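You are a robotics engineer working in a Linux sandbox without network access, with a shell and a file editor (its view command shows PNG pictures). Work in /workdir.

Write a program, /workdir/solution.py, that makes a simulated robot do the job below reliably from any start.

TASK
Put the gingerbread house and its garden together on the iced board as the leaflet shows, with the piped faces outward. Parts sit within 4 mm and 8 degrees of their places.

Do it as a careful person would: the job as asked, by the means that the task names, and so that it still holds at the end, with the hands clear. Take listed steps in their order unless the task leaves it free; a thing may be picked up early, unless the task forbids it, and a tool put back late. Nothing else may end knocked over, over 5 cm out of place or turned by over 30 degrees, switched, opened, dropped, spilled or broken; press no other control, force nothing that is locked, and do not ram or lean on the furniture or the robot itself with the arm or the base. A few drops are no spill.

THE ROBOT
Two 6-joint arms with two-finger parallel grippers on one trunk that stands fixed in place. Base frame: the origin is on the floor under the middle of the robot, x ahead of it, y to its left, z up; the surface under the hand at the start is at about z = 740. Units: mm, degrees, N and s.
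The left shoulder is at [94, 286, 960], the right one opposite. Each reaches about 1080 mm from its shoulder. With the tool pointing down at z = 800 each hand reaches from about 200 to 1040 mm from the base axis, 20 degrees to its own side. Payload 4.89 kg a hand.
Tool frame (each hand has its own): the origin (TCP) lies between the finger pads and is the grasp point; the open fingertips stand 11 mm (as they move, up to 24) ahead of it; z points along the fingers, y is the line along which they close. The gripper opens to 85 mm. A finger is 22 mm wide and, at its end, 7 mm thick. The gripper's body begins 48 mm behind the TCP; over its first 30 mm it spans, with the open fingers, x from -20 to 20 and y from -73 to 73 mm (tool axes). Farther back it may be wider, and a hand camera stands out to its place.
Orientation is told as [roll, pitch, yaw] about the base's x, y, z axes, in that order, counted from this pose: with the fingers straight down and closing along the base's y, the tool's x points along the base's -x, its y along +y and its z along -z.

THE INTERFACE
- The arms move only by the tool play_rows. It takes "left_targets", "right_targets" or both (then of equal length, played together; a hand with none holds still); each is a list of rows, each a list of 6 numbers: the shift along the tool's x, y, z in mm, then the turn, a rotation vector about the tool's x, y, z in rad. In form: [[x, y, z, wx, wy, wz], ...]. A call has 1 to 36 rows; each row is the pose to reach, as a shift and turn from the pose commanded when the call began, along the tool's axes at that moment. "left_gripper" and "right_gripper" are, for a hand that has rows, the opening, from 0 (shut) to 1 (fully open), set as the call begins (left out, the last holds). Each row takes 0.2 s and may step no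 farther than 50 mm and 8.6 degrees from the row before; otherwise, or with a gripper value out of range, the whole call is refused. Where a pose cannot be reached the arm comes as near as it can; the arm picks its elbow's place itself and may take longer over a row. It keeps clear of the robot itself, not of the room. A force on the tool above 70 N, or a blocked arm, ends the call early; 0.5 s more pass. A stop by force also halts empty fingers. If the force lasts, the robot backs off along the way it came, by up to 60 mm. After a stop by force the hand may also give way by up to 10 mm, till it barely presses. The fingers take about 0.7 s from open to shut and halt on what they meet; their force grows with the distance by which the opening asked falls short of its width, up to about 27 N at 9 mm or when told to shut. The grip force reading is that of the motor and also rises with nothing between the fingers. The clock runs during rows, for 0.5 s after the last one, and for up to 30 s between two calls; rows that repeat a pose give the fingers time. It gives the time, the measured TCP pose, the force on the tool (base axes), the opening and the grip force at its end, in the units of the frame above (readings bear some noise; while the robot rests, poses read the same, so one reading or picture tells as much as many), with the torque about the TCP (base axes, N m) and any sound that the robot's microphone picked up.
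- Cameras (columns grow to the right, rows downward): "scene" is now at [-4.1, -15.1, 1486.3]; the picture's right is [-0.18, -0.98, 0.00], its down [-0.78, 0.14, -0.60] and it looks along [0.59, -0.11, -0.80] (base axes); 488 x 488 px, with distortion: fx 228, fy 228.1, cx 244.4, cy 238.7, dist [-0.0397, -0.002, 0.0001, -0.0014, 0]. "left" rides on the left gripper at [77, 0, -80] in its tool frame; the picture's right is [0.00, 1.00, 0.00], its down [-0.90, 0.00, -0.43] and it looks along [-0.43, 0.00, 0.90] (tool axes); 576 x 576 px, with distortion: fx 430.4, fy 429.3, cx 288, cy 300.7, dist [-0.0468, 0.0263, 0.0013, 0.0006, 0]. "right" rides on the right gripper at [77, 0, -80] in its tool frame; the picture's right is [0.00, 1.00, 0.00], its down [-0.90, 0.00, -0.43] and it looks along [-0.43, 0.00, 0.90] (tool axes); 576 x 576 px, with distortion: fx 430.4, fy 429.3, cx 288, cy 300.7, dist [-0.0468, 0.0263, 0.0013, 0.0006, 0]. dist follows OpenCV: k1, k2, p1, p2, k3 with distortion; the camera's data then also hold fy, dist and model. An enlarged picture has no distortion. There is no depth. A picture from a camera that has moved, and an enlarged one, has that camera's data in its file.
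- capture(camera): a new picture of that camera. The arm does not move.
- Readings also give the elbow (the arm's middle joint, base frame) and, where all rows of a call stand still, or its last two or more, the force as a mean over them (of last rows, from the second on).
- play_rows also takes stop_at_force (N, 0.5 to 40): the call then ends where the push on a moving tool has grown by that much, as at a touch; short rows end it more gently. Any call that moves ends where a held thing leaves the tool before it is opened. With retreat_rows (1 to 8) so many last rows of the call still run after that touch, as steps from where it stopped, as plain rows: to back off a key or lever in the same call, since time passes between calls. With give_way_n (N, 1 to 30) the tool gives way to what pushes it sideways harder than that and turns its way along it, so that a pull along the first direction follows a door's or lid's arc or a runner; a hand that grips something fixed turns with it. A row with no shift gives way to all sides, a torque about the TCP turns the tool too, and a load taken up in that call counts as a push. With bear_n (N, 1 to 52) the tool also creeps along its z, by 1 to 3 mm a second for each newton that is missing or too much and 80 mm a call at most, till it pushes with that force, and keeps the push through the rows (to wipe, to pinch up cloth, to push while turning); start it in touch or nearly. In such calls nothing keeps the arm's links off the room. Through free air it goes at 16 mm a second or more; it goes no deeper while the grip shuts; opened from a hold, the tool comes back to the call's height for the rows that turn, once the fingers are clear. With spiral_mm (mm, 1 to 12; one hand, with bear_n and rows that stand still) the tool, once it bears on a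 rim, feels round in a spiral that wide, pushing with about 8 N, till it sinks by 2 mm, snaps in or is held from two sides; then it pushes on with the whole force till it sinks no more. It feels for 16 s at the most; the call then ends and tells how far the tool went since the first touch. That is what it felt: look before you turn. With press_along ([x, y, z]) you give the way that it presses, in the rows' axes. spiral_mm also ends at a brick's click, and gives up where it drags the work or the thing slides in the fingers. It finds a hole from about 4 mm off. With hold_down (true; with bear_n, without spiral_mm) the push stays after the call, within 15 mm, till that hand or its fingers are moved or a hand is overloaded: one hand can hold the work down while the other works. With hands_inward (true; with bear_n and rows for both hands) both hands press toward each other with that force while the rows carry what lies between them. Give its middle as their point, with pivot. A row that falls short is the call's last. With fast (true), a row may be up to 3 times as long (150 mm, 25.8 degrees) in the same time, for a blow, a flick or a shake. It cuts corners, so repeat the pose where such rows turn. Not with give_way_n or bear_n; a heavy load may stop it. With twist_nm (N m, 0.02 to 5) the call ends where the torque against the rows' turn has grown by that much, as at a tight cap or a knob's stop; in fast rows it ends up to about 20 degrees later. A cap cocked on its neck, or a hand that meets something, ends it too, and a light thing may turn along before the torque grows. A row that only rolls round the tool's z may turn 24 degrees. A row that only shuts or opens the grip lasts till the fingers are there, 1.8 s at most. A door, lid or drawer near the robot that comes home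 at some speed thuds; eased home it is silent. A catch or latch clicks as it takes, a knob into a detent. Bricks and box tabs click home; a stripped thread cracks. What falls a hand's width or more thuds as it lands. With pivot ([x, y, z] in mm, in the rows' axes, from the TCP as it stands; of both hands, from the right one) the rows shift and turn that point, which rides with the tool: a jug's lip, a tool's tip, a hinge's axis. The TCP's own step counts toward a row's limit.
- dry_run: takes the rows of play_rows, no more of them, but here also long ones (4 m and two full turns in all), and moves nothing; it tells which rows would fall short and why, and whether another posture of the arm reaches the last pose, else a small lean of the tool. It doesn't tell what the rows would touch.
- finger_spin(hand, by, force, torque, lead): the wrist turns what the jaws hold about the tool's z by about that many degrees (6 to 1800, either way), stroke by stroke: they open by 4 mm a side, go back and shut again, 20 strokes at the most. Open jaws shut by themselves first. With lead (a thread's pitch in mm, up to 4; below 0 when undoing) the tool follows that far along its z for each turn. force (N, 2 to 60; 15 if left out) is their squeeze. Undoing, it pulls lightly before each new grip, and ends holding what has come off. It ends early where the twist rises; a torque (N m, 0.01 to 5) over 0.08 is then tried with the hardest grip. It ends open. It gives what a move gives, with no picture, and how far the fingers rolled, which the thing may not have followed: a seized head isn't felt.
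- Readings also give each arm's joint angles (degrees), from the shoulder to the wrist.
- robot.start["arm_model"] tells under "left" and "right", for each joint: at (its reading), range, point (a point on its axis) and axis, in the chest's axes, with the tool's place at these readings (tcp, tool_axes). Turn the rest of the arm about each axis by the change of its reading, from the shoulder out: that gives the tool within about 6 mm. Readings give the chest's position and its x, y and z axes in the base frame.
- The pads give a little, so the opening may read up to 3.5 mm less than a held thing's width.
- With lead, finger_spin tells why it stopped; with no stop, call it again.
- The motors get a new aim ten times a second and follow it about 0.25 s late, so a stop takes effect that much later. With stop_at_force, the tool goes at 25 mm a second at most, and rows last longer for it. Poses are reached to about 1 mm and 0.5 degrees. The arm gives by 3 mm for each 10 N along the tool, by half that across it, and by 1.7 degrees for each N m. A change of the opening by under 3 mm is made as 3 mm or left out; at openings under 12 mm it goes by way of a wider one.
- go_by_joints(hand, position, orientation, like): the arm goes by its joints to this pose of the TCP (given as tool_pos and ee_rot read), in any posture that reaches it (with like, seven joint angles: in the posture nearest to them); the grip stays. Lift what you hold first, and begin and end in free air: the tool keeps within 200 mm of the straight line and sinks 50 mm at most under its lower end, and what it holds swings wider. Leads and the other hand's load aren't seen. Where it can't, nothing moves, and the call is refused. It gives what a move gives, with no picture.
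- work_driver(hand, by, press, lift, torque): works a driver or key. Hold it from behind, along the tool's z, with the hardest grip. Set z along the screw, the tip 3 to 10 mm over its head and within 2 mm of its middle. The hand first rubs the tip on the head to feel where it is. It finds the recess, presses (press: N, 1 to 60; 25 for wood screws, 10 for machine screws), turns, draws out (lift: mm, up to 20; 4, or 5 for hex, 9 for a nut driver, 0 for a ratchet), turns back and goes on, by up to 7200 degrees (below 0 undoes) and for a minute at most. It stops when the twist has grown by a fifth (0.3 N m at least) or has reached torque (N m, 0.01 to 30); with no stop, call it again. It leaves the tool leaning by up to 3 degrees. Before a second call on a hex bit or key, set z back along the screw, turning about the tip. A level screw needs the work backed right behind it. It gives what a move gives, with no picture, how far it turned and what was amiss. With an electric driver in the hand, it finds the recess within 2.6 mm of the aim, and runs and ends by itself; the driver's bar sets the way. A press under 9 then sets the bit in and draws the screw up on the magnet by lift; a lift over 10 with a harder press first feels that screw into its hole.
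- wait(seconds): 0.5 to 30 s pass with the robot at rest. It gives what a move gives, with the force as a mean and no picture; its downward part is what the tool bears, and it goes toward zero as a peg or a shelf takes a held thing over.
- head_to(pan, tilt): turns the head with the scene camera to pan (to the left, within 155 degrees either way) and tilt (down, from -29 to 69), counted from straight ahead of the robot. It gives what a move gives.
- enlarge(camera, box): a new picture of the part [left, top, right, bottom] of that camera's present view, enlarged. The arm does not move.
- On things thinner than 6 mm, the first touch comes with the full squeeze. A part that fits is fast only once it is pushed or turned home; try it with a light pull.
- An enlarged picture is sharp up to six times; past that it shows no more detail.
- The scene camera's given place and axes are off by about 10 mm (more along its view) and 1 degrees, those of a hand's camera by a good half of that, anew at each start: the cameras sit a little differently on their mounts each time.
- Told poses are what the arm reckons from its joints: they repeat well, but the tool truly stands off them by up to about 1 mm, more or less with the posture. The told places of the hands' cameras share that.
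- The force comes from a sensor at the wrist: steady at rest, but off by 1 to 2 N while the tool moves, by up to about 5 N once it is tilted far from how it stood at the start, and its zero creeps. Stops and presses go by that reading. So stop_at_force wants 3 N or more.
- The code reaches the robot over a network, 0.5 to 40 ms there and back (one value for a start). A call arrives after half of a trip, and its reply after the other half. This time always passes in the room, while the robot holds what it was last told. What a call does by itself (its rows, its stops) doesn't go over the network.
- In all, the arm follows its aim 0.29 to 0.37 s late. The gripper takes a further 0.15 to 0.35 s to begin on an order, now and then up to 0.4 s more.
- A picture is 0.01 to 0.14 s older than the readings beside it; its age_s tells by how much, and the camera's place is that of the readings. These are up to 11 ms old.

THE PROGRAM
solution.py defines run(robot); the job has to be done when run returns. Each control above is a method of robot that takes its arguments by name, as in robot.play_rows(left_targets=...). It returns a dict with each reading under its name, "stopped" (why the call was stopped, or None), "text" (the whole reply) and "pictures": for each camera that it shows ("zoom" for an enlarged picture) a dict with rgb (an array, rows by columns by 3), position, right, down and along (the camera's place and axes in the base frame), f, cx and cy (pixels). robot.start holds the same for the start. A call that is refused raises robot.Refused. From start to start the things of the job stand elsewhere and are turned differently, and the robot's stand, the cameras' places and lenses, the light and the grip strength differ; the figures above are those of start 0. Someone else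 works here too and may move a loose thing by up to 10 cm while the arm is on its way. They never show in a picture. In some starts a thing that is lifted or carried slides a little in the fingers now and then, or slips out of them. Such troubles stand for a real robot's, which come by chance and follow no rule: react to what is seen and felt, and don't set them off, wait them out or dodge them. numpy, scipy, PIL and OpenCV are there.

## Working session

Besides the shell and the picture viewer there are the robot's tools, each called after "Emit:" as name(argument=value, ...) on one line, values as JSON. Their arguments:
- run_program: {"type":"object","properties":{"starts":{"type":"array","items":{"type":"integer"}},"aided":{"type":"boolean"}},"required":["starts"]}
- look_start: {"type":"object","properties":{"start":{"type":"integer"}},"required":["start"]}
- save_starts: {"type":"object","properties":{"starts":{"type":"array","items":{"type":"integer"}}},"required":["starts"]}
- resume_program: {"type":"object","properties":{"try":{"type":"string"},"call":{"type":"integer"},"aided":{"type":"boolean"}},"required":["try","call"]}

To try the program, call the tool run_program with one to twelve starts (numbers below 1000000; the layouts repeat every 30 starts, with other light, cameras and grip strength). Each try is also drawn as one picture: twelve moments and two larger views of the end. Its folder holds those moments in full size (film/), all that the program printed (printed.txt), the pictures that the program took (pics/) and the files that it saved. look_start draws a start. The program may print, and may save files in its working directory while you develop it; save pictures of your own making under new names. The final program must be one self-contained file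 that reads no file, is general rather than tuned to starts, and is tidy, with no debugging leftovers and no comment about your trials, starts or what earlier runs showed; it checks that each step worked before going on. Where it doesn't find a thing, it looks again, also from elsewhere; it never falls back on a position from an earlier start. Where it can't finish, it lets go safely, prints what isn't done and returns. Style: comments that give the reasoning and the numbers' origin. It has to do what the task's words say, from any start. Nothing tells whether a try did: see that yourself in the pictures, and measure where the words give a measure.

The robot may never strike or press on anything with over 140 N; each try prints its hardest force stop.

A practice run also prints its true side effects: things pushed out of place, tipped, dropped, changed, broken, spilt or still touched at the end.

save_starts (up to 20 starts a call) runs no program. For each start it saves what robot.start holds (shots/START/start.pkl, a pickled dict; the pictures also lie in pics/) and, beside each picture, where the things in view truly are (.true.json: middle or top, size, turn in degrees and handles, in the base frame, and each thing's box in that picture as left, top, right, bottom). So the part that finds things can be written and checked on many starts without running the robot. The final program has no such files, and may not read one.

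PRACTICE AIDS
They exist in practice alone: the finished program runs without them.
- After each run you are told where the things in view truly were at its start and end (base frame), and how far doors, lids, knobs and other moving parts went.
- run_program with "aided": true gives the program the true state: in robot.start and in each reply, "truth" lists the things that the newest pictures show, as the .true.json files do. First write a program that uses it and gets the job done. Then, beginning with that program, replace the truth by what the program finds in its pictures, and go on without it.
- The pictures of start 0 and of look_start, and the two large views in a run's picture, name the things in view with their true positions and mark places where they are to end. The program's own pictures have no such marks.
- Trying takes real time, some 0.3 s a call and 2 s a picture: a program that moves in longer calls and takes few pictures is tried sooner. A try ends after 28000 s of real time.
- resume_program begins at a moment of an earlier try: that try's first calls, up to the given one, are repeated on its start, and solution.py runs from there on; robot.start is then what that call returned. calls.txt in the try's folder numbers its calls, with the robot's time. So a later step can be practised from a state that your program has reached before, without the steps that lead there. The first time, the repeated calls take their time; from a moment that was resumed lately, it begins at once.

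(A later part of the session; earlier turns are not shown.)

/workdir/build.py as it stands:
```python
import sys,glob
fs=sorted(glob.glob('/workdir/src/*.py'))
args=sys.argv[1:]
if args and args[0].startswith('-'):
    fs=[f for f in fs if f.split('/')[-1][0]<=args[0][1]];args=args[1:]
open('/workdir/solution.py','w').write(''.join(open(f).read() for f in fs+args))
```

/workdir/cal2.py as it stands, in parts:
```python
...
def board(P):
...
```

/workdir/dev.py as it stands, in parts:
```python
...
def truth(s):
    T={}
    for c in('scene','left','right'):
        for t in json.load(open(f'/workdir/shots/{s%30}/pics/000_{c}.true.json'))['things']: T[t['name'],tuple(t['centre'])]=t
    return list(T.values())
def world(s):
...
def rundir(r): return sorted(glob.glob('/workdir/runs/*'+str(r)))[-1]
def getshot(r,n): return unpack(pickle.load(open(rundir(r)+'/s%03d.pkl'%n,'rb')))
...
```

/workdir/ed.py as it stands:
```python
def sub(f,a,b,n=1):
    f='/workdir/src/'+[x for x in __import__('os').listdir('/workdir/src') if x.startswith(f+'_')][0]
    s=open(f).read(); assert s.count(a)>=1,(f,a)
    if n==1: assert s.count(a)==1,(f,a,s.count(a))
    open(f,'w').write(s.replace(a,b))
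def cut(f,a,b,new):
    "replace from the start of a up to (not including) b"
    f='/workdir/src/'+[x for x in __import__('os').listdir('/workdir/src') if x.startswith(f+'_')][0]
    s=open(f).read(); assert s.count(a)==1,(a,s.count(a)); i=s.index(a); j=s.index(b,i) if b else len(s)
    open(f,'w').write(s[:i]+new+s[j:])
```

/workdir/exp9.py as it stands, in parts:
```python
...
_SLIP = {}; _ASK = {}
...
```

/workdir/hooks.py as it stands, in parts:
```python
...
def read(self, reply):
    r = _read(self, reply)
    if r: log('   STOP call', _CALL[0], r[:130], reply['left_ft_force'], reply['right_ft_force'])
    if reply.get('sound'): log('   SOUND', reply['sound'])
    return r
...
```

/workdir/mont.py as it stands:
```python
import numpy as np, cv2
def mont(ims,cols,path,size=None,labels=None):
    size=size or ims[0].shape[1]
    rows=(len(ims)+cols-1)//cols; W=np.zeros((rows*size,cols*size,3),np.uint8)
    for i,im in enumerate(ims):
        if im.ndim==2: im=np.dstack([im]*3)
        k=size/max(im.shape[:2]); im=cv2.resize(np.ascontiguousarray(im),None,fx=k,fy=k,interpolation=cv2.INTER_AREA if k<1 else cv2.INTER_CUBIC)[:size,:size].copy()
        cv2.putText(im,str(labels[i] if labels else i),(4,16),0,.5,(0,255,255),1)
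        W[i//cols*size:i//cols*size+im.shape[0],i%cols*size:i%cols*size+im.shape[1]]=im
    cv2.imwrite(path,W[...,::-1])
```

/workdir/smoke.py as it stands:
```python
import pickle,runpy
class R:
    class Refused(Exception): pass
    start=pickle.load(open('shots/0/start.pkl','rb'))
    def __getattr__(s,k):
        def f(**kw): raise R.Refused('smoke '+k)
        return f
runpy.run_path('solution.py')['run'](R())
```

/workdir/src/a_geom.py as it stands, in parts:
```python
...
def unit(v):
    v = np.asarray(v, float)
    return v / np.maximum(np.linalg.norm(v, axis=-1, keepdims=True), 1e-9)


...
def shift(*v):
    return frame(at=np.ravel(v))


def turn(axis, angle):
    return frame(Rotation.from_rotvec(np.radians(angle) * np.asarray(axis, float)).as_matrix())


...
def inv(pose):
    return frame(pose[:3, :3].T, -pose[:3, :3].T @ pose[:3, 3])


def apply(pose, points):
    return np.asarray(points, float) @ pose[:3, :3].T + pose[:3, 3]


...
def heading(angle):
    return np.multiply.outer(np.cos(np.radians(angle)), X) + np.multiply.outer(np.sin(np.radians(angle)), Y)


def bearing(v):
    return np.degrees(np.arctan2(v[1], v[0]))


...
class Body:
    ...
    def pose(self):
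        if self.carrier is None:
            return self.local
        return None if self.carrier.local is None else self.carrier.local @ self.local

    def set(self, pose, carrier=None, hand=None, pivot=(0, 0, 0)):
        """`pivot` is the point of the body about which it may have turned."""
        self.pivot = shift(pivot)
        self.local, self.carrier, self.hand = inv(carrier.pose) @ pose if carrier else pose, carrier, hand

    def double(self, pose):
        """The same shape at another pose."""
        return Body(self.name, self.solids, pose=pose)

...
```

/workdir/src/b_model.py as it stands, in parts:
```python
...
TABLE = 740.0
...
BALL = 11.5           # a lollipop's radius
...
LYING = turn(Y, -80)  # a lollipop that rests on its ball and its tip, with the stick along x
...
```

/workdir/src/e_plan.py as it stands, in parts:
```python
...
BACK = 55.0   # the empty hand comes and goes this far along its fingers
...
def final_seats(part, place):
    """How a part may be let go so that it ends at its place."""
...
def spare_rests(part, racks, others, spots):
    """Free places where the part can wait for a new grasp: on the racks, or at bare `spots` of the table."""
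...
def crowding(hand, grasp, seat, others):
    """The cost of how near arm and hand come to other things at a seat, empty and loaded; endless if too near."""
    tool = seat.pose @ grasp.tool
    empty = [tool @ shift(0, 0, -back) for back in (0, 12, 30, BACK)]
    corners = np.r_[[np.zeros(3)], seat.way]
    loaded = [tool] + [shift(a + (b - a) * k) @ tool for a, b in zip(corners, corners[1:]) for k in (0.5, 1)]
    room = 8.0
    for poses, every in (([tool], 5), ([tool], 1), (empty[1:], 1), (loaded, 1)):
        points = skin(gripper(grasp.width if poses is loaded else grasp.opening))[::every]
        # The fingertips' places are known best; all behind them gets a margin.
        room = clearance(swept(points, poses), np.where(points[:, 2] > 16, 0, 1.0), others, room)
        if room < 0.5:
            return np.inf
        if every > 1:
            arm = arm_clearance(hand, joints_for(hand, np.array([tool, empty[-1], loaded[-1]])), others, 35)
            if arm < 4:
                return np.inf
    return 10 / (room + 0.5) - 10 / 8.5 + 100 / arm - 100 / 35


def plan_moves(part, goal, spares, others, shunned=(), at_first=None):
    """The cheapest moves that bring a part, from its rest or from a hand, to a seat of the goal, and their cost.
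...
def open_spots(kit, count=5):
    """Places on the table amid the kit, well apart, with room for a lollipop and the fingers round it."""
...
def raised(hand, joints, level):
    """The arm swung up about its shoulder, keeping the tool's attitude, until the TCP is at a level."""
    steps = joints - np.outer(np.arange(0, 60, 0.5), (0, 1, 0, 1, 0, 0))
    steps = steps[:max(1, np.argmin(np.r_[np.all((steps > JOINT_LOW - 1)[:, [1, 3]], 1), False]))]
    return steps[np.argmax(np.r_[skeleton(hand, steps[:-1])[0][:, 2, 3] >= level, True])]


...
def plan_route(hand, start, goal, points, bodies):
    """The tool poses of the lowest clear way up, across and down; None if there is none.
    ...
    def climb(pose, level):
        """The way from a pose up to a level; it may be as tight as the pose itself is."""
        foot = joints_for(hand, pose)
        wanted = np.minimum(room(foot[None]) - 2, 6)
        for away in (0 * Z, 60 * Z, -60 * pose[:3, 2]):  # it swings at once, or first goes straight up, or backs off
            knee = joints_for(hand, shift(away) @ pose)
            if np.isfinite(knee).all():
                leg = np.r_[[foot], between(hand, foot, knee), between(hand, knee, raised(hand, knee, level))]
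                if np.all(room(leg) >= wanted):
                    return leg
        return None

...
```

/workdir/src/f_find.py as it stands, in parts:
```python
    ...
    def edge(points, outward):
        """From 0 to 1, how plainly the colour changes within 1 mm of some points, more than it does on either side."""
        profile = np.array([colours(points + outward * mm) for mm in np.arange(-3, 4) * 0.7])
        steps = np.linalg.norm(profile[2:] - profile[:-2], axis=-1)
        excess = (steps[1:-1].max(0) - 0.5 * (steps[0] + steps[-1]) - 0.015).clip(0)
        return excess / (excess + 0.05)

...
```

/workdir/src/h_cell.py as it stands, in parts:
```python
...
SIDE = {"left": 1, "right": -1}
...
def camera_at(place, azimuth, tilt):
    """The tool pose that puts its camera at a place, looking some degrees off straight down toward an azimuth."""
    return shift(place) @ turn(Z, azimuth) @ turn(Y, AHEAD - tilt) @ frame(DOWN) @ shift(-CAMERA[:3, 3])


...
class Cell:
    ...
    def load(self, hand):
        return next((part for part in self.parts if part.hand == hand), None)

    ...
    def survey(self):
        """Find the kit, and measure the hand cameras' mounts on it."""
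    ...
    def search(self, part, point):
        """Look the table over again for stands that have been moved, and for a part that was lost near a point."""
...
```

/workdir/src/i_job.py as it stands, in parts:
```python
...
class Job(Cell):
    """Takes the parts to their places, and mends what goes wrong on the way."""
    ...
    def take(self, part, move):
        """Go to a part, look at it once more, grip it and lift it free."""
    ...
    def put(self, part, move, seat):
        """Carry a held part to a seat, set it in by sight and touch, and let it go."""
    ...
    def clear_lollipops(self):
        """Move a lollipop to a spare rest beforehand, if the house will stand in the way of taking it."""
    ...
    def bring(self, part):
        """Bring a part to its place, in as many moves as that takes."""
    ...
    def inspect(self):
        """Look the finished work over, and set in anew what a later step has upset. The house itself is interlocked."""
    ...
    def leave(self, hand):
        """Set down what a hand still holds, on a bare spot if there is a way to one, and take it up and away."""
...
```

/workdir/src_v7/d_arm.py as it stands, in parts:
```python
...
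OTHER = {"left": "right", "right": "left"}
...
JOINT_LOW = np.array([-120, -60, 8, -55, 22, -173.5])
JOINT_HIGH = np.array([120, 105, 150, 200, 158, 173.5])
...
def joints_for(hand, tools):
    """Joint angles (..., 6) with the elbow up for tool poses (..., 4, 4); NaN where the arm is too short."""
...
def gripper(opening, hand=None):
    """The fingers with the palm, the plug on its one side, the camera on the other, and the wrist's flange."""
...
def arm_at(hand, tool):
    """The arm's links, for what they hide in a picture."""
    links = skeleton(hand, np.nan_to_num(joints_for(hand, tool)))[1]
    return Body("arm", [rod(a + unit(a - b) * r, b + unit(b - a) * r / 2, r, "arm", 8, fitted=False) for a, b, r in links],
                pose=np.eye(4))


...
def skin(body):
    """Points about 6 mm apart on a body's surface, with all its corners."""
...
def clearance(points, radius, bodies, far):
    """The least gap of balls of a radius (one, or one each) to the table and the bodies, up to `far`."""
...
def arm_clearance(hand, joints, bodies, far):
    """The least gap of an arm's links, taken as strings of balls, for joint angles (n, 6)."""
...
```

```bash
cd /workdir && grep -c MISHAP runs/045_start*/log.txt | tr '\n' ' '; grep -h MISHAP runs/045_start1{02,03,04,05,06,07,08,09,10,11,12}/log.txt | sed 's/call [0-9]* //' | sort | uniq -c; cat tt.py
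```

```text
runs/045_start102/log.txt:1 runs/045_start103/log.txt:0 runs/045_start104/log.txt:0 runs/045_start105/log.txt:0 runs/045_start106/log.txt:1 runs/045_start107/log.txt:2 runs/045_start108/log.txt:1 runs/045_start109/log.txt:1 runs/045_start110/log.txt:0 runs/045_start111/log.txt:0 runs/045_start112/log.txt:1 runs/045_start113/log.txt:13       1 MISHAP the left hand has no clear way
      4 MISHAP the red lollipop has slid in the fingers
      1 MISHAP the red lollipop isn't where it was let go
      1 MISHAP the yellow lollipop has slid in the fingers
# tt.py runs: true final offsets (board frame) from the last truths logged in an aided run
from dev import *
NAME={'right wall':'gingerbread wall','left wall':'gingerbread wall','right roof':'gingerbread roof','left roof':'gingerbread roof','tall tree':'tall tree biscuit','short tree':'short tree biscuit','fence':'gingerbread fence'}
P=make_parts(None,None)
for r in sys.argv[1:]:
    fs=sorted(glob.glob(rundir(r)+'/s[0-9]*.pkl'))[-24:];T=[]
    for f in fs: T=(pickle.load(open(f,'rb'))['truth'] or [])+T
    b=[t for t in T if t['name'][:4]=='iced'][0]
    S,B,_,_=getfit(r,len(glob.glob(rundir(r)+'/f[0-9]*.pkl')));yaw=bearing(B['board'].pose[:3,0])
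    bp=shift(*b['centre'][:2],740)@turn(Z,yaw);out=[]
    for p in P:
        mid=apply(p.place,p.middle);c=[apply(inv(bp),t['centre'])-mid for t in T if t['name']==NAME.get(p.name,p.name)]
        c=[v for v in c if np.linalg.norm(v)<25]
        out.append('%3.0f%3.0f%3.0f'%tuple(c[0]) if c else '    -    ')
    print('%4s'%r.split('start')[1],*out,sep='|')
```

```bash
cd /workdir && export OMP_NUM_THREADS=1; python3 tt.py $(for s in 102 103 104 105 106 107 108 109 110 111 112; do echo 045_start$s; done); for s in 106 107 108 112; do echo == $s; grep -n -B9 -A5 -E "MISHAP.*slid" runs/045_start$s/log.txt | grep -v "max 0.00$" | cut -c1-150; done; sed -n 205,220p runs/045_start109/log.txt | cut -c1-150
```

```text
 102| -1  1  0| -1  1  0| -1  1 -0| -1  1 -0| -2  1  1| -0  0  1| -1 -1  1| -1  1  0| -0 -0  0| -1 -0  0| -0  3 -0|  3  1 -0
 103| -1 -0  0| -0  0  0| -0 -0 -0| -1  0 -0| -1  1 -0| -1  1  1| -0  1  1|  0  1  0| -0  1  0| -0 -0  0|  1 -3 -1| -0  0 -0
 104| -1 -0 -0| -1  0 -0| -1  1 -0| -1  0 -0| -1 -0  1| -1 -2  1| -2 -2  1| -1  0 -0| -1 -1 -0|  0 -1 -0| -1  1 -0|  0 -1 -0
 105| -1  1  0|  0  1  0| -1 -0 -0| -0  1 -0| -1 -1  1| -0 -0  1| -1  1  1| -0  1  0| -1  0  0| -1 -0  0| -1  1 -0|  0  0 -0
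 106| -1 -0  0| -1 -0  0| -1 -1 -0| -1  0 -0| -1 -0 -0| -0 -1 -0| -1  0  1|  0 -0  0| -1 -1  0| -0 -0  0| -1  0 -0|  0  0 -0
 107| -1  1  0| -1  0  0| -2 -0 -0| -2 -0 -0| -3 -2 -0| -2 -1  1| -2 -0  1| -1 -0  0| -1 -0  0| -1  1  0| -1 -0 -0| -3  1 -0
 108|  1 -1  0|  0 -1  0| -0 -0 -0| -0 -1 -0| -1 -1  1| -0 -0  1| -0 -1  1| -0 -1  0| -1 -1  0|  1 -0  0| -1 -3 -0| -0  2 -0
 109| -0 -0  0| -1 -0  0|  0 -1 -0| -0  0 -0| -0 -1  1|  0  0  1| -0  0  1|  0  0  0|  0  0  0|  0 -0  0|  2  1 -0|  0 -1 -0
 110|  0 -1  0|  0 -2  0| -0 -2 -0| -0 -1 -0| -0 -1  1| -0 -2  1|  0 -2  1| -0 -0  0| -0 -1  0|  0 -0  0|  0 -0 -0|  0 -0 -0
 111| -1 -0  0| -1  0  0| -2 -0 -0| -1  1 -0| -2 -1 -0| -1 -1 -0| -2 -1  1| -0  1  0| -1 -0  0| -1 -0  0| -1  0 -0| -2 -1 -0
 112| -1 -0  0| -1 -1  0| -1 -2 -0| -1  0 -0| -1 -2 -0| -0  0 -0| -1 -2  1| -0 -0  0| -0 -1  0| -1  0  0|  2  1 -0|  0  3 -0
== 106
238-   jaws 21.5 -> 22.0, 1.8 N
241-   width 22.0 force 1.7
242-put call 515 red lollipop ('right', 'last', 'tilt 12/12') red lollipop
243-peer call 517 red lollipop 
244-   idle at [ 520.  422. 1295.]
245-   fit 108 [204, 205, 206] board [-0.2 -0.8  0.6  0.   0.  -0. ] 0.65; max 0.96
247:MISHAP call 520 the red lollipop has slid in the fingers
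249-plan call 522 red lollipop 
250-   cost 1.9 moves 1
251-put call 522 red lollipop ('right', 'last', 'tilt 12/12') red lollipop
252-peer call 525 red lollipop 
== 107
248-   fit 118 [198, 199, 200] board [ 0.3 -0.9  1.   0.   0.   0. ] 0.80; max 1.00
250-   fit 120 [201, 202, 203] board [ 0.2 -0.7  0.8  0.   0.   0. ] 0.79; max 1.00
252-   STOP call 538 stopped in row 4 (right hand): the force on the tool changed by as much as was asked; the commanded pose now lies on the row's li
253-   fit 122 [204, 205, 206] board [-0.  -0.6  0.9  0.   0.   0. ] 0.78; max 1.00
255-   fit 124 [207, 208, 209] board [-0.  -0.4  0.9  0.   0.  -0. ] 0.77; max 1.00
257:MISHAP call 545 the red lollipop has slid in the fingers
259-plan call 548 red lollipop 
260-   cost 10.0 moves 2
261-put call 549 red lollipop ('right', 'spare', 'tilt 42/42') red lollipop
262-peer call 551 red lollipop 
--
308-take call 646 yellow lollipop ('left', 'last', 'tilt 46/42')
309-   fit 151 [247, 248, 249] garden rack [-1.1  0.7  0.   0.   0.   0.3] 0.91; max 0.91
310-   fit 152 [247, 248, 249] yellow lollipop [ 0.1 -0.   0.2  1.1 -0.6  0. ] 0.96; max 0.96
311-   jaws 21.5 -> 22.4, 0.2 N
312-   jaws 21.5 -> 22.1, 1.9 N
315-   width 22.1 force 1.1
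316-put call 665 yellow lollipop ('left', 'last', 'tilt 46/42') yellow lollipop
317:MISHAP call 665 the yellow lollipop has slid in the fingers
319-plan call 666 yellow lollipop 
320-   cost 2.1 moves 1
321-put call 666 yellow lollipop ('left', 'last', 'tilt 44/44') yellow lollipop
322-peer call 667 yellow lollipop 
== 108
197-   width 22.0 force 1.8
198-put call 473 red lollipop ('right', 'last', 'tilt 36/42') red lollipop
199-peer call 475 red lollipop 
200-   idle at [ 686. -132. 1080.]
201-   fit 80 [180, 181, 182] board [ 0.1 -0.9 -0.   0.   0.   0. ] 0.79; max 1.00
203-   fit 82 [183, 184, 185] board [-0.2 -0.6  0.1  0.   0.   0. ] 0.79; max 0.98
205:MISHAP call 487 the red lollipop has slid in the fingers
207-plan call 491 red lollipop 
208-   cost 0.6 moves 1
209-put call 491 red lollipop ('right', 'last', 'tilt 47/47') red lollipop
210-peer call 492 red lollipop 
== 112
215-   jaws 21.5 -> 22.4, 1.0 N
218-   width 22.4 force 1.4
219-put call 506 red lollipop ('left', 'last', 'tilt 51/29') red lollipop
220-peer call 508 red lollipop 
221-   idle at [ 822. -244. 1085.]
222-   fit 93 [195, 196, 197] board [-0.  -1.2  0.3  0.   0.   0. ] 0.73; max 1.00
224:MISHAP call 512 the red lollipop has slid in the fingers
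226-plan call 515 red lollipop 
227-   cost 0.0 moves 1
228-put call 515 red lollipop ('left', 'last', 'tilt 17/17') red lollipop
229-peer call 516 red lollipop 
   fit 85 [177, 178, 179] fence [ 0.4  0.3  1.   0.2 -0.2  0. ] 0.91; board [ 0.7  0.2  0.7  0.   0.  -0.2] 0.90; max 0.97
   fit 86 [180, 181, 182] fence [ 0.1  0.1 -0.   0.1 -0.1  0. ] 0.93; board [ 0.3  0.3  0.6  0.   0.  -0.1] 0.89; max 0.95
   fit 87 [183, 184, 185] fence [ 0.1 -0.1 -0.6 -0.1  0.1 -0.1] 0.85; board [ 0.5  0.   0.6  0.   0.  -0.1] 0.85; max 0.91
   fit 88 [183, 184, 185] fence [ 0.1 -0.1 -1.3  0.   0.1 -0.2] 0.87; max 0.00
   fit 89 [183, 184, 185] fence [ 0.  -0.   0.6 -0.1 -0.1  0.1] 0.84; board [ 0.4  0.   0.5  0.   0.  -0.1] 0.85; max 0.91
check call 490 fence  
   fit 90 [186, 187, 188] fence [-0.4 -0.4 -0.6 -0.7  0.  -0.4] 0.82; board [ 0.2 -0.2  0.1  0.   0.   0. ] 0.85; max 0.92
   => off [-0.4 -0.4 -0.6 -0.7  0.  -0.4] 0.20
plan call 491 red lollipop 
   cost 24.6 moves 2
take call 494 red lollipop ('right', 'spare', 'tilt 30/30')
   fit 91 [189, 190, 191] board [ 0.3 -0.6  0.1  0.   0.   0.1] 0.83; max 1.00
   fit 92 [189, 190, 191] red lollipop [ 0.   0.   0.  -0.4 -0.2 -0. ] 0.98; max 0.98
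   jaws 21.5 -> 21.3, 0.1 N
   jaws 20.4 -> 20.3, 0.1 N
   width 18.5 force 0.0
```

```bash
cd /workdir && export OMP_NUM_THREADS=1; sed -n 234,262p runs/045_start109/log.txt | cut -c1-250; cat > t.py <<'E'
from dev import *
for n in (186,189,192,195,198):
    T=pickle.load(open(rundir('045_start109')+'/s%03d.pkl'%n,'rb'))['truth'];print(n,[(t['centre'],t.get('tilt'),t['yaw']) for t in T if t['name']=='red lollipop'])
for s in range(102,113):
    r='045_start%d'%s;fs=sorted(glob.glob(rundir(r)+'/s[0-9]*.pkl'))[-3:];T={}
    for f in fs:
        for t in pickle.load(open(f,'rb'))['truth'] or []: T[t['name']]=t
    print(s,[(k[:5],t.get('tilt')) for k,t in T.items() if t.get('tilt') and 'roof' not in k])
ims=[getshot('045_start109',n).rgb.astype('u1') for n in (189,190,192,195)]
cv2.imwrite('pics/a.png',np.hstack([cv2.resize(i,(400,400)) for i in ims])[...,::-1])
E
python3 t.py; sed -n 492,516p runs/045_start109/calls.txt | cut -c1-170
```

```text
   fit 101 [198, 199, 200] red lollipop [ 0.1 -0.1  0.  -1.7 -1.8  0. ] 0.98; max 0.98
   fit 102 [204, 205, 206] red lollipop [-0.  -0.   0.1  0.7  1.2 -0. ] 0.95; max 0.95
   found True
   mounts [-3.55  9.15 -5.16 -0.09  0.77 -0.48] [ 0.14 -4.01 -5.37 -0.47  0.16  0.19]
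   board [804.6 -96.  739.1] 4.6; house rack [ 837.1 -416.2  738.9] 118.6; garden rack [846.5 147.4 738.8] 85.1; leaflet [ 529.1 -190.8  741.9] 95.5; red lollipop [ 978.2 -138.5  749.2] 32.5; yellow lollipop [870.8 310.2 750.5] 36.6;
plan call 554 red lollipop 
   cost 9.8 moves 1
take call 554 red lollipop ('right', 'last', 'tilt 22/65')
   fit 103 [207, 208, 209] board [-0.1  0.5  0.2  0.   0.   0.1] 0.79; max 1.00
   fit 104 [207, 208, 209] red lollipop [ 0.   0.   0.1 -0.5  1.5  0. ] 0.95; max 0.95
   jaws 21.5 -> 22.4, 1.7 N
   fit 105 [210, 211, 212] max 0.00
   fit 106 [210, 211, 212] red lollipop [ 0.1 -0.1 -0.  -0.5  0.   0. ] 0.90; max 0.00
   width 22.4 force 1.6
put call 572 red lollipop ('right', 'last', 'tilt 22/65') red lollipop
peer call 575 red lollipop 
   idle at [ 495.  401. 1307.]
   fit 107 [213, 214, 215] board [ 1.8 -0.  -0.4  0.   0.  -0. ] 0.84; max 0.94
   fit 108 [213, 214, 215] red lollipop [-0.1  0.1  0.1 -0.5  0.9  0. ] 0.95; max 0.00
   fit 109 [216, 217, 218] board [ 1.2  0.4 -0.4  0.   0.   0.1] 0.81; max 0.93
   fit 110 [216, 217, 218] red lollipop [-0.1  0.1  0.2 -0.2  0.3  0. ] 0.93; max 0.00
   fit 111 [219, 220, 221] board [ 1.   0.4 -0.4  0.   0.   0.1] 0.80; max 0.94
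   fit 112 [219, 220, 221] red lollipop [ 0.1  0.1  0.   1.5 -1.6  0. ] 0.92; max 0.00
check call 598 red lollipop  
   fit 113 [222, 223, 224] board [ 1.   0.2 -0.4  0.   0.   0.1] 0.76; max 0.94
   fit 114 [222, 223, 224] red lollipop [ 0.  -0.1 -0.  -1.3  0.8  0. ] 0.92; max 0.92
   => off [ 3.3  1.2 -0.4 -2.8  4.7  0. ] 0.46
plan call 598 yellow lollipop 
   cost 14.5 moves 2
186 [([994.0, -141.0, 748.0], 80, -151.0)]
189 [([994.0, -141.0, 748.0], 80, -151.0)]
192 [([990.0, -152.0, 748.0], 80, -158.0)]
195 [([990.0, -152.0, 748.0], 80, -158.0)]
198 [([990.0, -152.0, 748.0], 80, -158.0)]
102 [('red l', 7), ('yello', 7), ('candy', 28)]
103 [('red l', 7), ('candy', 16)]
104 [('red l', 3), ('candy', 23)]
105 [('candy', 23)]
106 [('candy', 23)]
107 [('yello', 6)]
108 [('red l', 7), ('yello', 7), ('candy', 5)]
109 [('red l', 6), ('candy', 45)]
110 [('candy', 22)]
111 [('yello', 3), ('candy', 39)]
112 [('red l', 7), ('yello', 7), ('candy', 22)]
492 765.5 s play_rows
493 768.5 s play_rows
494 770.7 s play_rows
495 772.8 s play_rows
496 778.4 s play_rows
497 780.0 s play_rows
498 780.0 s capture
499 780.0 s enlarge
500 780.1 s enlarge
501 782.2 s play_rows
502 784.8 s play_rows
503 785.9 s play_rows
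504 786.9 s play_rows
505 787.9 s play_rows
506 789.5 s play_rows
507 791.1 s play_rows
508 792.6 s play_rows
509 794.2 s play_rows
510 795.8 s play_rows
511 797.4 s play_rows
512 799.0 s play_rows
513 801.1 s play_rows
514 802.5 s play_rows
515 808.0 s play_rows
516 810.9 s play_rows
```

View /workdir/pics/a.png

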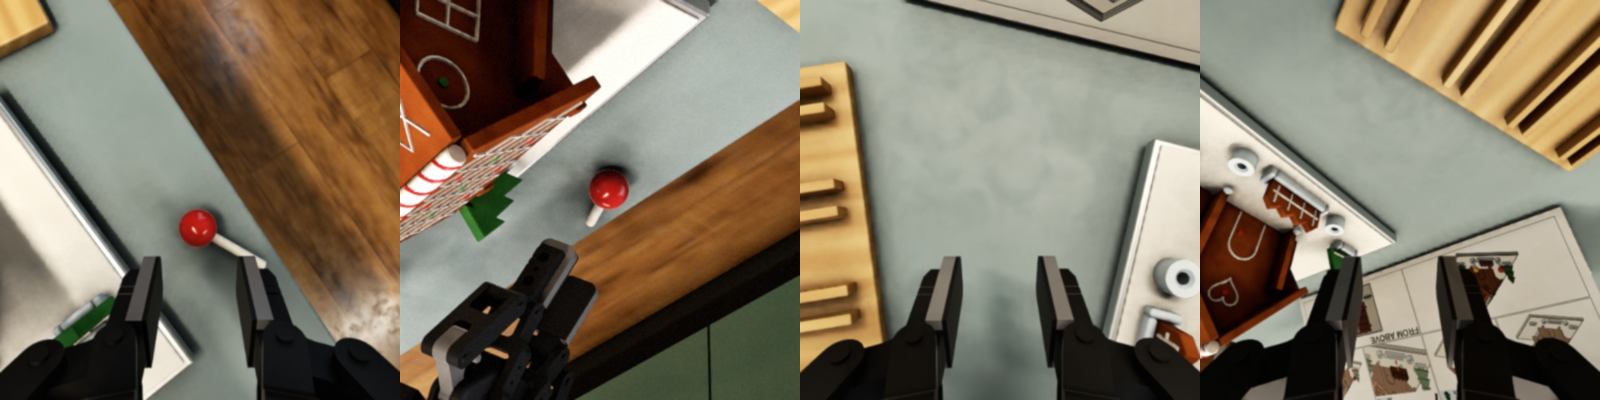

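```bash
cd /workdir && export OMP_NUM_THREADS=1; cp -r src src_v8; cat > t.py <<'E'
from ed import *
sub('e','''        for away in (0 * Z, 60 * Z, -60 * pose[:3, 2]):  # it swings at once, or first goes straight up, or backs off
''','''        # It swings up at once, or first goes straight up, backs off, or steps out from under the leaflet's top edge.
        for away in (0 * Z, 60 * Z, -60 * pose[:3, 2], -110 * pose[:3, 2], *(70 * heading(np.arange(0, 360, 45)))):
''')
sub('e','''            if np.isfinite(knee).all():
                leg =''','''            if np.all((knee > JOINT_LOW - 3) & (knee < JOINT_HIGH + 3)):
                leg =''')
sub('e','''            arm = arm_clearance(hand, joints_for(hand, np.array([tool, empty[-1], loaded[-1]])), others, 35)
            if arm < 4:
                return np.inf
    return 10 / (room + 0.5) - 10 / 8.5 + 100 / arm - 100 / 35
''','''            joints = joints_for(hand, np.array([tool, empty[-1], loaded[-1]]))
            arm = arm_clearance(hand, joints, others, 35)
            if arm < 4:
                return np.inf
    above = np.concatenate([np.linspace(foot, raised(hand, foot, TABLE + 300), 9) for foot in joints[1:]])
    return 10 / (room + 0.5) - 10 / 8.5 + 100 / arm - 100 / 35 + 5 * (arm_clearance(hand, above, others, 6) < min(arm - 2, 6))
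''')
E
python3 t.py; cat > planr.py <<'E'
# planr.py SEED FIRST layouts: plan every move and try its routes; with SEED>0 lollipops are moved up to 100 mm
from dev import *
seed,first=map(int,sys.argv[1:3])
def look(hand,point):
    place=np.array([450,500*SIDE[hand],1330]);ray=point-place
    return camera_at(place,np.clip(bearing(ray),-110,110),min(np.degrees(np.arccos(-unit(ray)[2]))+5,60))
for s in map(int,sys.argv[3:]):
    K,P=world(s);out=[];t0=time.time();spots=open_spots(K);rng=np.random.default_rng(seed*100+s)
    for p in P[-2:] if seed else ():
        if p.pose is None: continue
        for _ in range(200):
            q=shift(np.r_[p.pose[:2,3],TABLE+BALL]+heading(rng.uniform(0,360))*rng.uniform(0,100))@turn(Z,rng.uniform(0,360))@LYING
            if clearance(apply(shift(0,0,4)@q,skin(p)),0,[b for b in K+P if b is not p and b.pose is not None],3)>=2: p.set(q);break
    for i,p in enumerate(P):
        if p.pose is None: out.append('-');continue
        if first<=i:
            others=[b for b in K+P if b is not p and b.pose is not None]
            c,mv=plan_moves(p,final_seats(p,K[0].pose@p.place),spare_rests(p,K[1:3],others,spots),others);txt=''
            for m in mv:
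                h=m.hand;o=OTHER[h];txt+=h[0].upper();a,b=m.take.pose@m.grasp.tool,m.put.pose@m.grasp.tool
                def limbs(pt): t=look(o,pt);return [gripper(85).double(t),arm_at(o,t)]
                e=skin(gripper(m.grasp.opening))[::2];l=np.r_[skin(gripper(m.grasp.width))[::2],apply(inv(m.grasp.tool),skin(p))]
                for k,(u,v,pts,bs) in enumerate([(look(h,a[:3,3]),a@shift(0,0,-BACK),e,others+[p.double(m.take.pose)]+limbs(a[:3,3])),(shift(m.take.way[-1])@a,shift(m.put.way[-1])@b,l,others+limbs(b[:3,3])),(b@shift(0,0,-BACK),look(h,b[:3,3]),e,others+[p.double(m.put.pose)]+limbs(b[:3,3]))]):
                    if plan_route(h,u,v,pts,bs) is None: txt+='!%d'%k
            out.append(txt+'%.0f'%c)
        p.set(K[0].pose@p.place)
    print(s,' '.join(out),'%.0fs'%(time.time()-t0),flush=True)
E
(timeout 560 python3 planr.py 0 0 $(seq 0 14) > o1.txt 2>&1 &) ; timeout 560 python3 planr.py 0 0 $(seq 15 29) > o2.txt 2>&1; sleep 15; cat o1.txt o2.txt
```

```text
0 R1 R2 R1 R1 R1 L4 L3 R1 L1 L9 L3 L3 10s
1 R1 R2 R1 R1 R1 R4 R3 R1 R2 R11 R9 R6 11s
2 R1 R2 R1 R1 L1 L5 L4 L1 LR10 R11 LR16 R4 19s
3 R1 R2 R1 R1 R1 L4 L3 R1 L1 L9 L11 L10 16s
4 R1 R2 R1 R1 R1 R4 R4 R1 R1 R11 R4 R5 9s
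5 R1 R2 R1 R1 L1 R4 R3 R1 R1 R10 R6 L5 13s
6 R1 R2 R1 R1 R1 L4 L4 R1 L1 R11 LR26 L6 10s
7 R1 R2 R1 R1 L4 L4 L4 L2 L1 L10 L7 L3 10s
8 R1 R2 R1 R1 R1 L4 L4 R1 L1 R11 LR13 L9 17s
9 R1 R2 R1 R1 L4 R4 L7 L6 L1 L12 L4 LL22 14s
10 L1 L2 L1 L1 L1 L4 L3 L1 L1 L9 R6 L3 14s
11 R1 R2 R1 R1 R1 L4 L4 R1 L1 L9 LR17 LR16 25s
12 R1 R2 R1 R1 R1 L4 L3 R1 L1 L9 L7 L10 10s
13 R1 R2 R1 R1 L1 R4 L6 R1 LR10 R13 R22 R8 11s
14 R1 R2 R1 R1 R1 L4 L3 R1 L1 L9 RR19 L4 17s
15 R1 R2 R1 R1 R1 L4 L4 R1 L1 L10 LR14 R7 18s
16 R1 R2 R1 R1 R1 L4 L4 R1 L1 L9 LR12 LR17 18s
17 R1 R2 R1 R1 R1 L4 L4 R1 L1 R11 LR17 LL25 27s
18 R1 R2 R1 R1 R1 L4 L3 R1 L1 L9 R4 L10 13s
19 R1 R2 R1 R1 L1 L4 L4 L1 LR10 L16 RR34 LR15 19s
20 R1 R2 R1 R1 R1 L4 L4 R1 L1 R11 RR18 L5 15s
21 R1 R2 R1 R1 R1 L4 L3 R2 L1 R17 LR20 L3 25s
22 R1 R2 R1 R1 R1 R4 L8 R1 LR9 R11 - LR20 15s
23 R1 R2 R1 R1 R1 R4 L4 R1 L3 R11 LR11 R6 18s
24 R1 R2 R1 R1 R1 L4 L4 R1 L1 L9 LR22 LL17 24s
25 R4 R2 R1 R1 L1 R4 L6 L1 LR9 L11 LL17 L5 14s
26 R1 R2 R1 R1 R1 L4 L4 R1 L1 R11 - R4 9s
27 R1 R2 R1 R1 L1 L4 L4 R1 LR13 R14 R14 LR14 24s
28 R1 R2 R1 R1 R1 R4 R4 R1 R2 R11 RR25 LR13 17s
29 R1 R2 R1 R1 R2 L4 L3 R2 L1 L9 RR17 L4 19s
```

```bash
cd /workdir && export OMP_NUM_THREADS=1; (timeout 570 python3 planr.py 1 10 $(seq 0 29) > o1.txt 2>&1 &) ; timeout 570 python3 planr.py 2 10 $(seq 0 29) > o2.txt 2>&1; sleep 5; paste o1.txt o2.txt | column -t -s$'\t'
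```

```text
bash: column: command not found
```

```bash
cd /workdir && paste o1.txt o2.txt | tr '\t' '|' | tr '\n' ';'
```

```text
0 L15 L7 2s|0 L4 L5 1s;1 R10 R6 2s|1 R6 LR14 13s;2 LR11 inf 2s|2 LR11 LR19 8s;3 L9 L4 2s|3 L9 L4 2s;4 L7 L3 1s|4 L7 L6 1s;5 R6 R4 1s|5 L5 R4 2s;6 LR37 LR17 7s|6 inf L6 1s;7 L3 L3 1s|7 L3 L4 1s;8 R7 LR20 6s|8 RR13 L5 2s;9 L11 L4 1s|9 L3 L4 1s;10 R3 R3 1s|10 R3 L3 1s;11 LR19 L10 10s|11 LR17 L!06 3s;12 RR25 L7 20s|12 R19 L4 3s;13 inf R9 1s|13 LR12 R4 2s;14 RR17 L5 6s|14 LR14 L6 2s;15 LR11 L8 7s|15 LR12 L12 4s;16 LR12 inf 2s|16 inf L6 1s;17 LR13 LL19 12s|17 LR14 L14 7s;18 R11 L4 2s|18 R8 L5 2s;19 inf L9 1s|19 R20 L9 4s;20 R12 L6 1s|20 RR22 L5 5s;21 LR20 L11 13s|21 LR20 L6 12s;22 - LR12 2s|22 - L5 1s;23 R7 R8 2s|23 R5 L9 2s;24 LR13 L8 6s|24 R13 L5 5s;25 L4 L4 1s|25 L4 L4 2s;26 - R3 1s|26 - L10 1s;27 LR14 LR14 18s|27 LR15 LR15 15s;|28 RR30 LR12 12s;|29 R15 L4 11s;
```

```bash
cd /workdir && grep -H MISHAP runs/0{33,34,35,36,37,38,39,40,41,45}_start*/log.txt 2>/dev/null | sed -E 's#runs/##; s#/log.txt:MISHAP call [0-9]*##' | grep -v -E "clear way" | sort | uniq -c | awk '{$1=$1};1' | head -70; ls runs | cut -c1-3 | uniq -c | tr '\n' ' ' | tr -s ' '
```

```text
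1 033_start1 the arm stopped: stopped in row 9 (right hand): the held thing left the tool; the commanded pose is now the measured one
1 033_start1 the left roof is nowhere to be seen
1 033_start19 the fingers met something on their way to the red lollipop
1 033_start21 the fence isn't where it was let go
1 033_start3 the arm stopped: stopped in row 13 (left hand): the held thing left the tool; the commanded pose is now the measured one
1 033_start3 the fingers didn't get the yellow lollipop
1 033_start3 the red lollipop doesn't go into its seat
1 033_start4 the right roof isn't where it was let go
1 033_start4 the yellow lollipop has slid in the fingers
1 033_start5 the yellow lollipop isn't where it was
1 033_start9 the fence has slid in the fingers
2 041_start30 the yellow lollipop has slipped out
1 041_start36 the red lollipop can't be brought to its place
1 041_start37 the arm stopped: stopped in row 5 (left hand): the held thing left the tool; the commanded pose is now the measured one
1 041_start37 the fence is nowhere to be seen
1 041_start38 the red lollipop doesn't go into its seat
4 041_start40 the red lollipop has slipped out
1 041_start43 the right wall or its seat isn't where it should be
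1 041_start44 the red lollipop has slipped out
2 041_start50 the red lollipop has slipped out
1 041_start50 the red lollipop is nowhere to be seen
1 041_start55 the arm stopped: stopped in row 8 (left hand): the held thing left the tool; the commanded pose is now the measured one
1 041_start55 the fence is nowhere to be seen
1 041_start55 the fence isn't where it was
1 045_start106 the red lollipop has slid in the fingers
1 045_start107 the red lollipop has slid in the fingers
1 045_start107 the yellow lollipop has slid in the fingers
1 045_start108 the red lollipop has slid in the fingers
1 045_start109 the red lollipop isn't where it was let go
1 045_start112 the red lollipop has slid in the fingers
1 045_start113 the red lollipop can't be brought to its place
 1 002 1 004 1 005 1 006 1 007 1 008 1 009 1 010 1 011 1 012 1 013 2 014 8 015 1 016 1 017 1 018 4 019 1 020 1 021 8 022 12 023 1 024 4 025 1 026 1 027 1 028 1 029 1 030 1 031 1 032 12 033 1 034 1 035 1 036 1 037 1 038 1 039 1 040 12 041 12 042 12 043 10 044 12 045 
```

```bash
cd /workdir && export OMP_NUM_THREADS=1; cat > t.py <<'E'
from dev import *
import re
for d in sorted(glob.glob('runs/0[2-4]*_start*')):
    fs=sorted(glob.glob(d+'/s[0-9]*.pkl'))
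    if len(fs)<30 or d[5:8] in('042','044','043'): continue
    if not pickle.load(open(fs[5],'rb')).get('truth'): continue
    s=int(d.split('start')[1]);T0={t['name']:t for t in truth(s)};ev=[]
    log=open(d+'/log.txt').read()
    first={}
    for k in ('red lollipop','yellow lollipop'):
        m=re.search(r'take call \d+ '+k+r'.*?fit \d+ \[(\d+)',log,re.S);first[k]=int(m.group(1)) if m else 999
    seen={}
    for n,f in enumerate(fs):
        for t in pickle.load(open(f,'rb'))['truth'] or []:
            k=t['name']
            if k in first and n>first[k]: continue
            if k not in first and not(k[:4]=='iced' or k=='leaflet' or 'rack' in k): continue
            if k in T0 and k not in seen and np.linalg.norm(np.subtract(t['centre'],T0[k]['centre']))>4: seen[k]=1;ev.append((k,n,first.get(k),T0[k]['centre'],t['centre']))
    print(d[5:],*ev) if ev else print('.',end='')
E
timeout 500 python3 t.py
```

```text
023_start10 ('biscuit rack', 9, None, [533.0, -113.0, 752.0], [928.0, 347.0, 751.0])
023_start11 ('biscuit rack', 7, None, [836.0, -414.0, 751.0], [804.0, 149.0, 752.0])
023_start12 ('biscuit rack', 6, None, [739.0, 238.0, 752.0], [733.0, -372.0, 751.0])
023_start13 ('biscuit rack', 12, None, [848.0, 49.0, 752.0], [863.0, -495.0, 751.0])
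023_start14 ('biscuit rack', 6, None, [749.0, 155.0, 752.0], [835.0, -389.0, 751.0])
023_start15 ('biscuit rack', 6, None, [752.0, 88.0, 752.0], [775.0, -500.0, 751.0])
023_start16 ('biscuit rack', 7, None, [767.0, -453.0, 751.0], [784.0, 89.0, 752.0])
023_start17 ('biscuit rack', 12, None, [772.0, 172.0, 752.0], [804.0, -386.0, 751.0])
023_start18 ('biscuit rack', 10, None, [746.0, -495.0, 751.0], [718.0, 108.0, 752.0])
023_start20 ('biscuit rack', 6, None, [856.0, 114.0, 752.0], [826.0, -466.0, 751.0])
023_start6 ('biscuit rack', 6, None, [816.0, 147.0, 752.0], [821.0, -416.0, 751.0])
023_start9 ('biscuit rack', 6, None, [833.0, 122.0, 752.0], [776.0, -438.0, 751.0])
033_start1 ('biscuit rack', 6, None, [737.0, 93.0, 752.0], [770.0, -496.0, 751.0])
033_start11 ('biscuit rack', 7, None, [836.0, -414.0, 751.0], [804.0, 149.0, 752.0])
033_start12 ('biscuit rack', 6, None, [739.0, 238.0, 752.0], [733.0, -372.0, 751.0])
033_start16 ('biscuit rack', 7, None, [767.0, -453.0, 751.0], [784.0, 89.0, 752.0])
033_start17 ('biscuit rack', 12, None, [772.0, 172.0, 752.0], [804.0, -386.0, 751.0])
033_start19 ('biscuit rack', 6, None, [847.0, 148.0, 752.0], [837.0, -415.0, 751.0])
033_start2 ('biscuit rack', 6, None, [801.0, 157.0, 752.0], [780.0, -346.0, 751.0])
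033_start21 ('biscuit rack', 6, None, [820.0, 215.0, 752.0], [841.0, -317.0, 751.0])
033_start3 ('biscuit rack', 6, None, [748.0, 197.0, 752.0], [775.0, -358.0, 751.0])
033_start4 ('biscuit rack', 6, None, [790.0, 31.0, 752.0], [729.0, -501.0, 751.0])
033_start5 ('biscuit rack', 6, None, [730.0, -13.0, 752.0], [694.0, -553.0, 751.0]) ('yellow lollipop', 198, 198, [773.0, 115.0, 752.0], [796.0, 160.0, 748.0])
033_start9 ('biscuit rack', 6, None, [833.0, 122.0, 752.0], [776.0, -438.0, 751.0])
041_start30 ('biscuit rack', 6, None, [719.0, 255.0, 752.0], [732.0, -367.0, 751.0])
041_start36 ('biscuit rack', 6, None, [816.0, 147.0, 752.0], [821.0, -416.0, 751.0])
041_start37 ('biscuit rack', 11, None, [800.0, -348.0, 751.0], [785.0, 254.0, 752.0])
041_start38 ('biscuit rack', 10, None, [767.0, -518.0, 751.0], [778.0, 70.0, 752.0])
041_start40 ('biscuit rack', 9, None, [533.0, -113.0, 752.0], [928.0, 347.0, 751.0])
041_start43 ('biscuit rack', 6, None, [848.0, 49.0, 752.0], [863.0, -495.0, 751.0])
041_start44 ('biscuit rack', 6, None, [749.0, 155.0, 752.0], [835.0, -389.0, 751.0])
041_start45 ('biscuit rack', 6, None, [752.0, 88.0, 752.0], [775.0, -500.0, 751.0])
041_start48 ('biscuit rack', 10, None, [746.0, -495.0, 751.0], [718.0, 108.0, 752.0])
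041_start50 ('biscuit rack', 6, None, [856.0, 114.0, 752.0], [826.0, -466.0, 751.0])
041_start52 ('biscuit rack', 6, None, [823.0, 92.0, 752.0], [815.0, -502.0, 751.0])
041_start55 ('biscuit rack', 6, None, [847.0, 138.0, 752.0], [881.0, -451.0, 751.0])
045_start102 ('biscuit rack', 6, None, [739.0, 238.0, 752.0], [733.0, -372.0, 751.0])
045_start103 ('biscuit rack', 6, None, [848.0, 49.0, 752.0], [863.0, -495.0, 751.0])
045_start104 ('biscuit rack', 6, None, [749.0, 155.0, 752.0], [835.0, -389.0, 751.0])
045_start105 ('biscuit rack', 6, None, [752.0, 88.0, 752.0], [775.0, -500.0, 751.0])
045_start106 ('biscuit rack', 7, None, [767.0, -453.0, 751.0], [784.0, 89.0, 752.0])
045_start107 ('biscuit rack', 12, None, [772.0, 172.0, 752.0], [804.0, -386.0, 751.0])
045_start108 ('biscuit rack', 10, None, [746.0, -495.0, 751.0], [718.0, 108.0, 752.0])
045_start109 ('biscuit rack', 6, None, [847.0, 148.0, 752.0], [837.0, -415.0, 751.0])
045_start110 ('biscuit rack', 6, None, [856.0, 114.0, 752.0], [826.0, -466.0, 751.0])
045_start111 ('biscuit rack', 6, None, [820.0, 215.0, 752.0], [841.0, -317.0, 751.0])
045_start112 ('biscuit rack', 6, None, [823.0, 92.0, 752.0], [815.0, -502.0, 751.0])
045_start113 ('biscuit rack', 10, None, [841.0, -515.0, 751.0], [816.0, 80.0, 752.0])
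```

```bash
cd /workdir && cat exp9.py exp10.py; for d in runs/044_start*; do echo "$d: $(tail -4 $d/printed.txt | tr '\n' ' ' | cut -c1-260)"; done
```

```text
# ---- forced slips
_SLIP = {}; _ASK = {}
_j2 = Arms.jaws
def jaws2(self, hand, opening):
    _ASK[hand] = opening; _j2(self, hand, opening)
Arms.jaws = jaws2
_p2 = Arms.play
def play2(self, hand, poses, **o):
    part = _JOB[0] and _JOB[0].load(hand)
    if part and part in _SLIP and len(poses) > 11 and not o and gap(poses[0], poses[-1])[0] > 120:
        k = min(_SLIP.pop(part), len(poses) - 4)
        _p2(self, hand, poses[:k]); _p2(self, hand, poses[k:k + 3], **{hand + '_gripper': (part.grasp.width + 7) / 85})
        _j2(self, hand, _ASK[hand]); log('DROP', part.name, 'row', k, 'call', _CALL[0], self.tools[hand][:3, 3])
        return 'forced slip'
    return _p2(self, hand, poses, **o)
Arms.play = play2
_fs = final_seats
def final_seats(part, place):
    return seats_at(part, place) if part.kind in ('gable', 'roof', 'candy') else _fs(part, place)
def drops(self):
    self.survey()
    seed = int(abs(self.board.pose[0, 3]) * 1000); rng = np.random.default_rng(seed); P = self.parts
    picks = [P[rng.choice([7, 8, 9, 9])], P[rng.choice([0, 1, 0, 1, 2, 3])], P[rng.choice([4, 5, 6, 6])]]
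    for part in picks:
        if part.kind in ('gable', 'roof', 'candy'):
            true = part.place; home = inv(self.board.pose) @ part.pose
            _s = self.search
            def search(p, point): p.place = home; _s(p, point)
            self.search = search
        _SLIP[part] = int(rng.integers(3, 12))
        try:
            self.bring(part); log('RESULT', part.name, 'ok'); 0
        except Mishap as m:
            log('RESULT', part.name, 'FAILED', m)
            if part.hand: return
        self.__dict__.pop('search', None)
Job.clear_lollipops = lambda self: None
Job.build = drops
runs/044_start0: Trying again, as the arm stopped: forced slip. Trying again, as the arm stopped: forced slip. Trying again, as the arm stopped: forced slip. Not in place: left wall, door gable, window gable, right roof, left roof, tall tree, short tree, red lollipop, yellow l
runs/044_start1: Trying again, as the hands can't meet at the fence. Trying again, as the hands can't meet at the fence. Trying again, as the hands can't meet at the fence. Not in place: right wall, left wall, door gable, window gable, right roof, left roof, candy stick, tall 
runs/044_start2: Trying again, as the arm stopped: forced slip. Trying again, as the candy stick isn't where it was. Trying again, as the candy stick doesn't go into its seat. Not in place: left wall, door gable, window gable, right roof, left roof, tall tree, short tree, red 
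runs/044_start3: Trying again, as the arm stopped: stopped in row 7 (right hand): the held thing left the tool; the commanded pose is now the measured one. Trying again, as the arm stopped: stopped in row 7 (right hand): the held thing left the tool; the commanded pose is now 
runs/044_start4: Trying again, as the hands can't meet at the fence. Trying again, as the hands can't meet at the fence. Trying again, as the hands can't meet at the fence. Not in place: right wall, left wall, door gable, window gable, right roof, left roof, candy stick, tall 
runs/044_start5: Trying again, as the fence isn't where it was let go. Trying again, as the arm stopped: forced slip. Trying again, as the arm stopped: forced slip. Not in place: right wall, left wall, door gable, right roof, left roof, tall tree, short tree, fence, red lollip
runs/044_start6: Trying again, as the arm stopped: forced slip. Trying again, as the arm stopped: forced slip. Trying again, as the arm stopped: stopped in row 16 (left hand): the held thing left the tool; the commanded pose is now the measured one. Not in place: left wall, do
runs/044_start7: Trying again, as the arm stopped: forced slip. Trying again, as the arm stopped: forced slip. Stopped, as -0.00823529411764706 is not a number from 0 to 1. Not in place: right wall, door gable, window gable, right roof, left roof, candy stick, tall tree, fence
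runs/044_start8: Trying again, as the arm stopped: forced slip. Trying again, as the arm stopped: forced slip. Trying again, as the arm stopped: forced slip. Not in place: right wall, left wall, door gable, window gable, right roof, left roof, tall tree, short tree, red lollip
runs/044_start9: Trying again, as the arm stopped: forced slip. Trying again, as the arm stopped: forced slip. Trying again, as the candy stick has slipped out. Not in place: right wall, door gable, window gable, right roof, left roof, tall tree, short tree, red lollipop, yell
```

```bash
cd /workdir && cat > exp11.py <<'E'


# ---- full job with forced slips
def _build(self):
    self.survey(); self.clear_lollipops()
    rng = np.random.default_rng(int(abs(self.board.pose[0, 3]) * 1000)); P = self.parts
    for i in (rng.choice([0, 1, 2, 3, 4, 5]), rng.choice([6, 7, 8]), 9, rng.choice([10, 11])):
        _SLIP[P[i]] = int(rng.integers(2, 12))
    test = set(_SLIP); skip = False
    for i, part in enumerate(P):
        if skip and i < 7: continue
        try:
            self.bring(part)
            if part in test: log('RESULT', part.name, 'ok')
        except Mishap as m:
            log('RESULT', part.name, 'FAILED', m); skip = True
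            if part.hand: self.leave(part.hand)
    if not skip: self.inspect()
Job.build = _build
E
python3 build.py hooks.py exp9.py exp11.py && python3 smoke.py
```

```text
Stopped, as smoke play_rows.
Stopped, as smoke play_rows.
Stopped, as smoke play_rows.
Not in place: right wall, left wall, door gable, window gable, right roof, left roof, candy stick, tall tree, short tree, fence, red lollipop, yellow lollipop.
```

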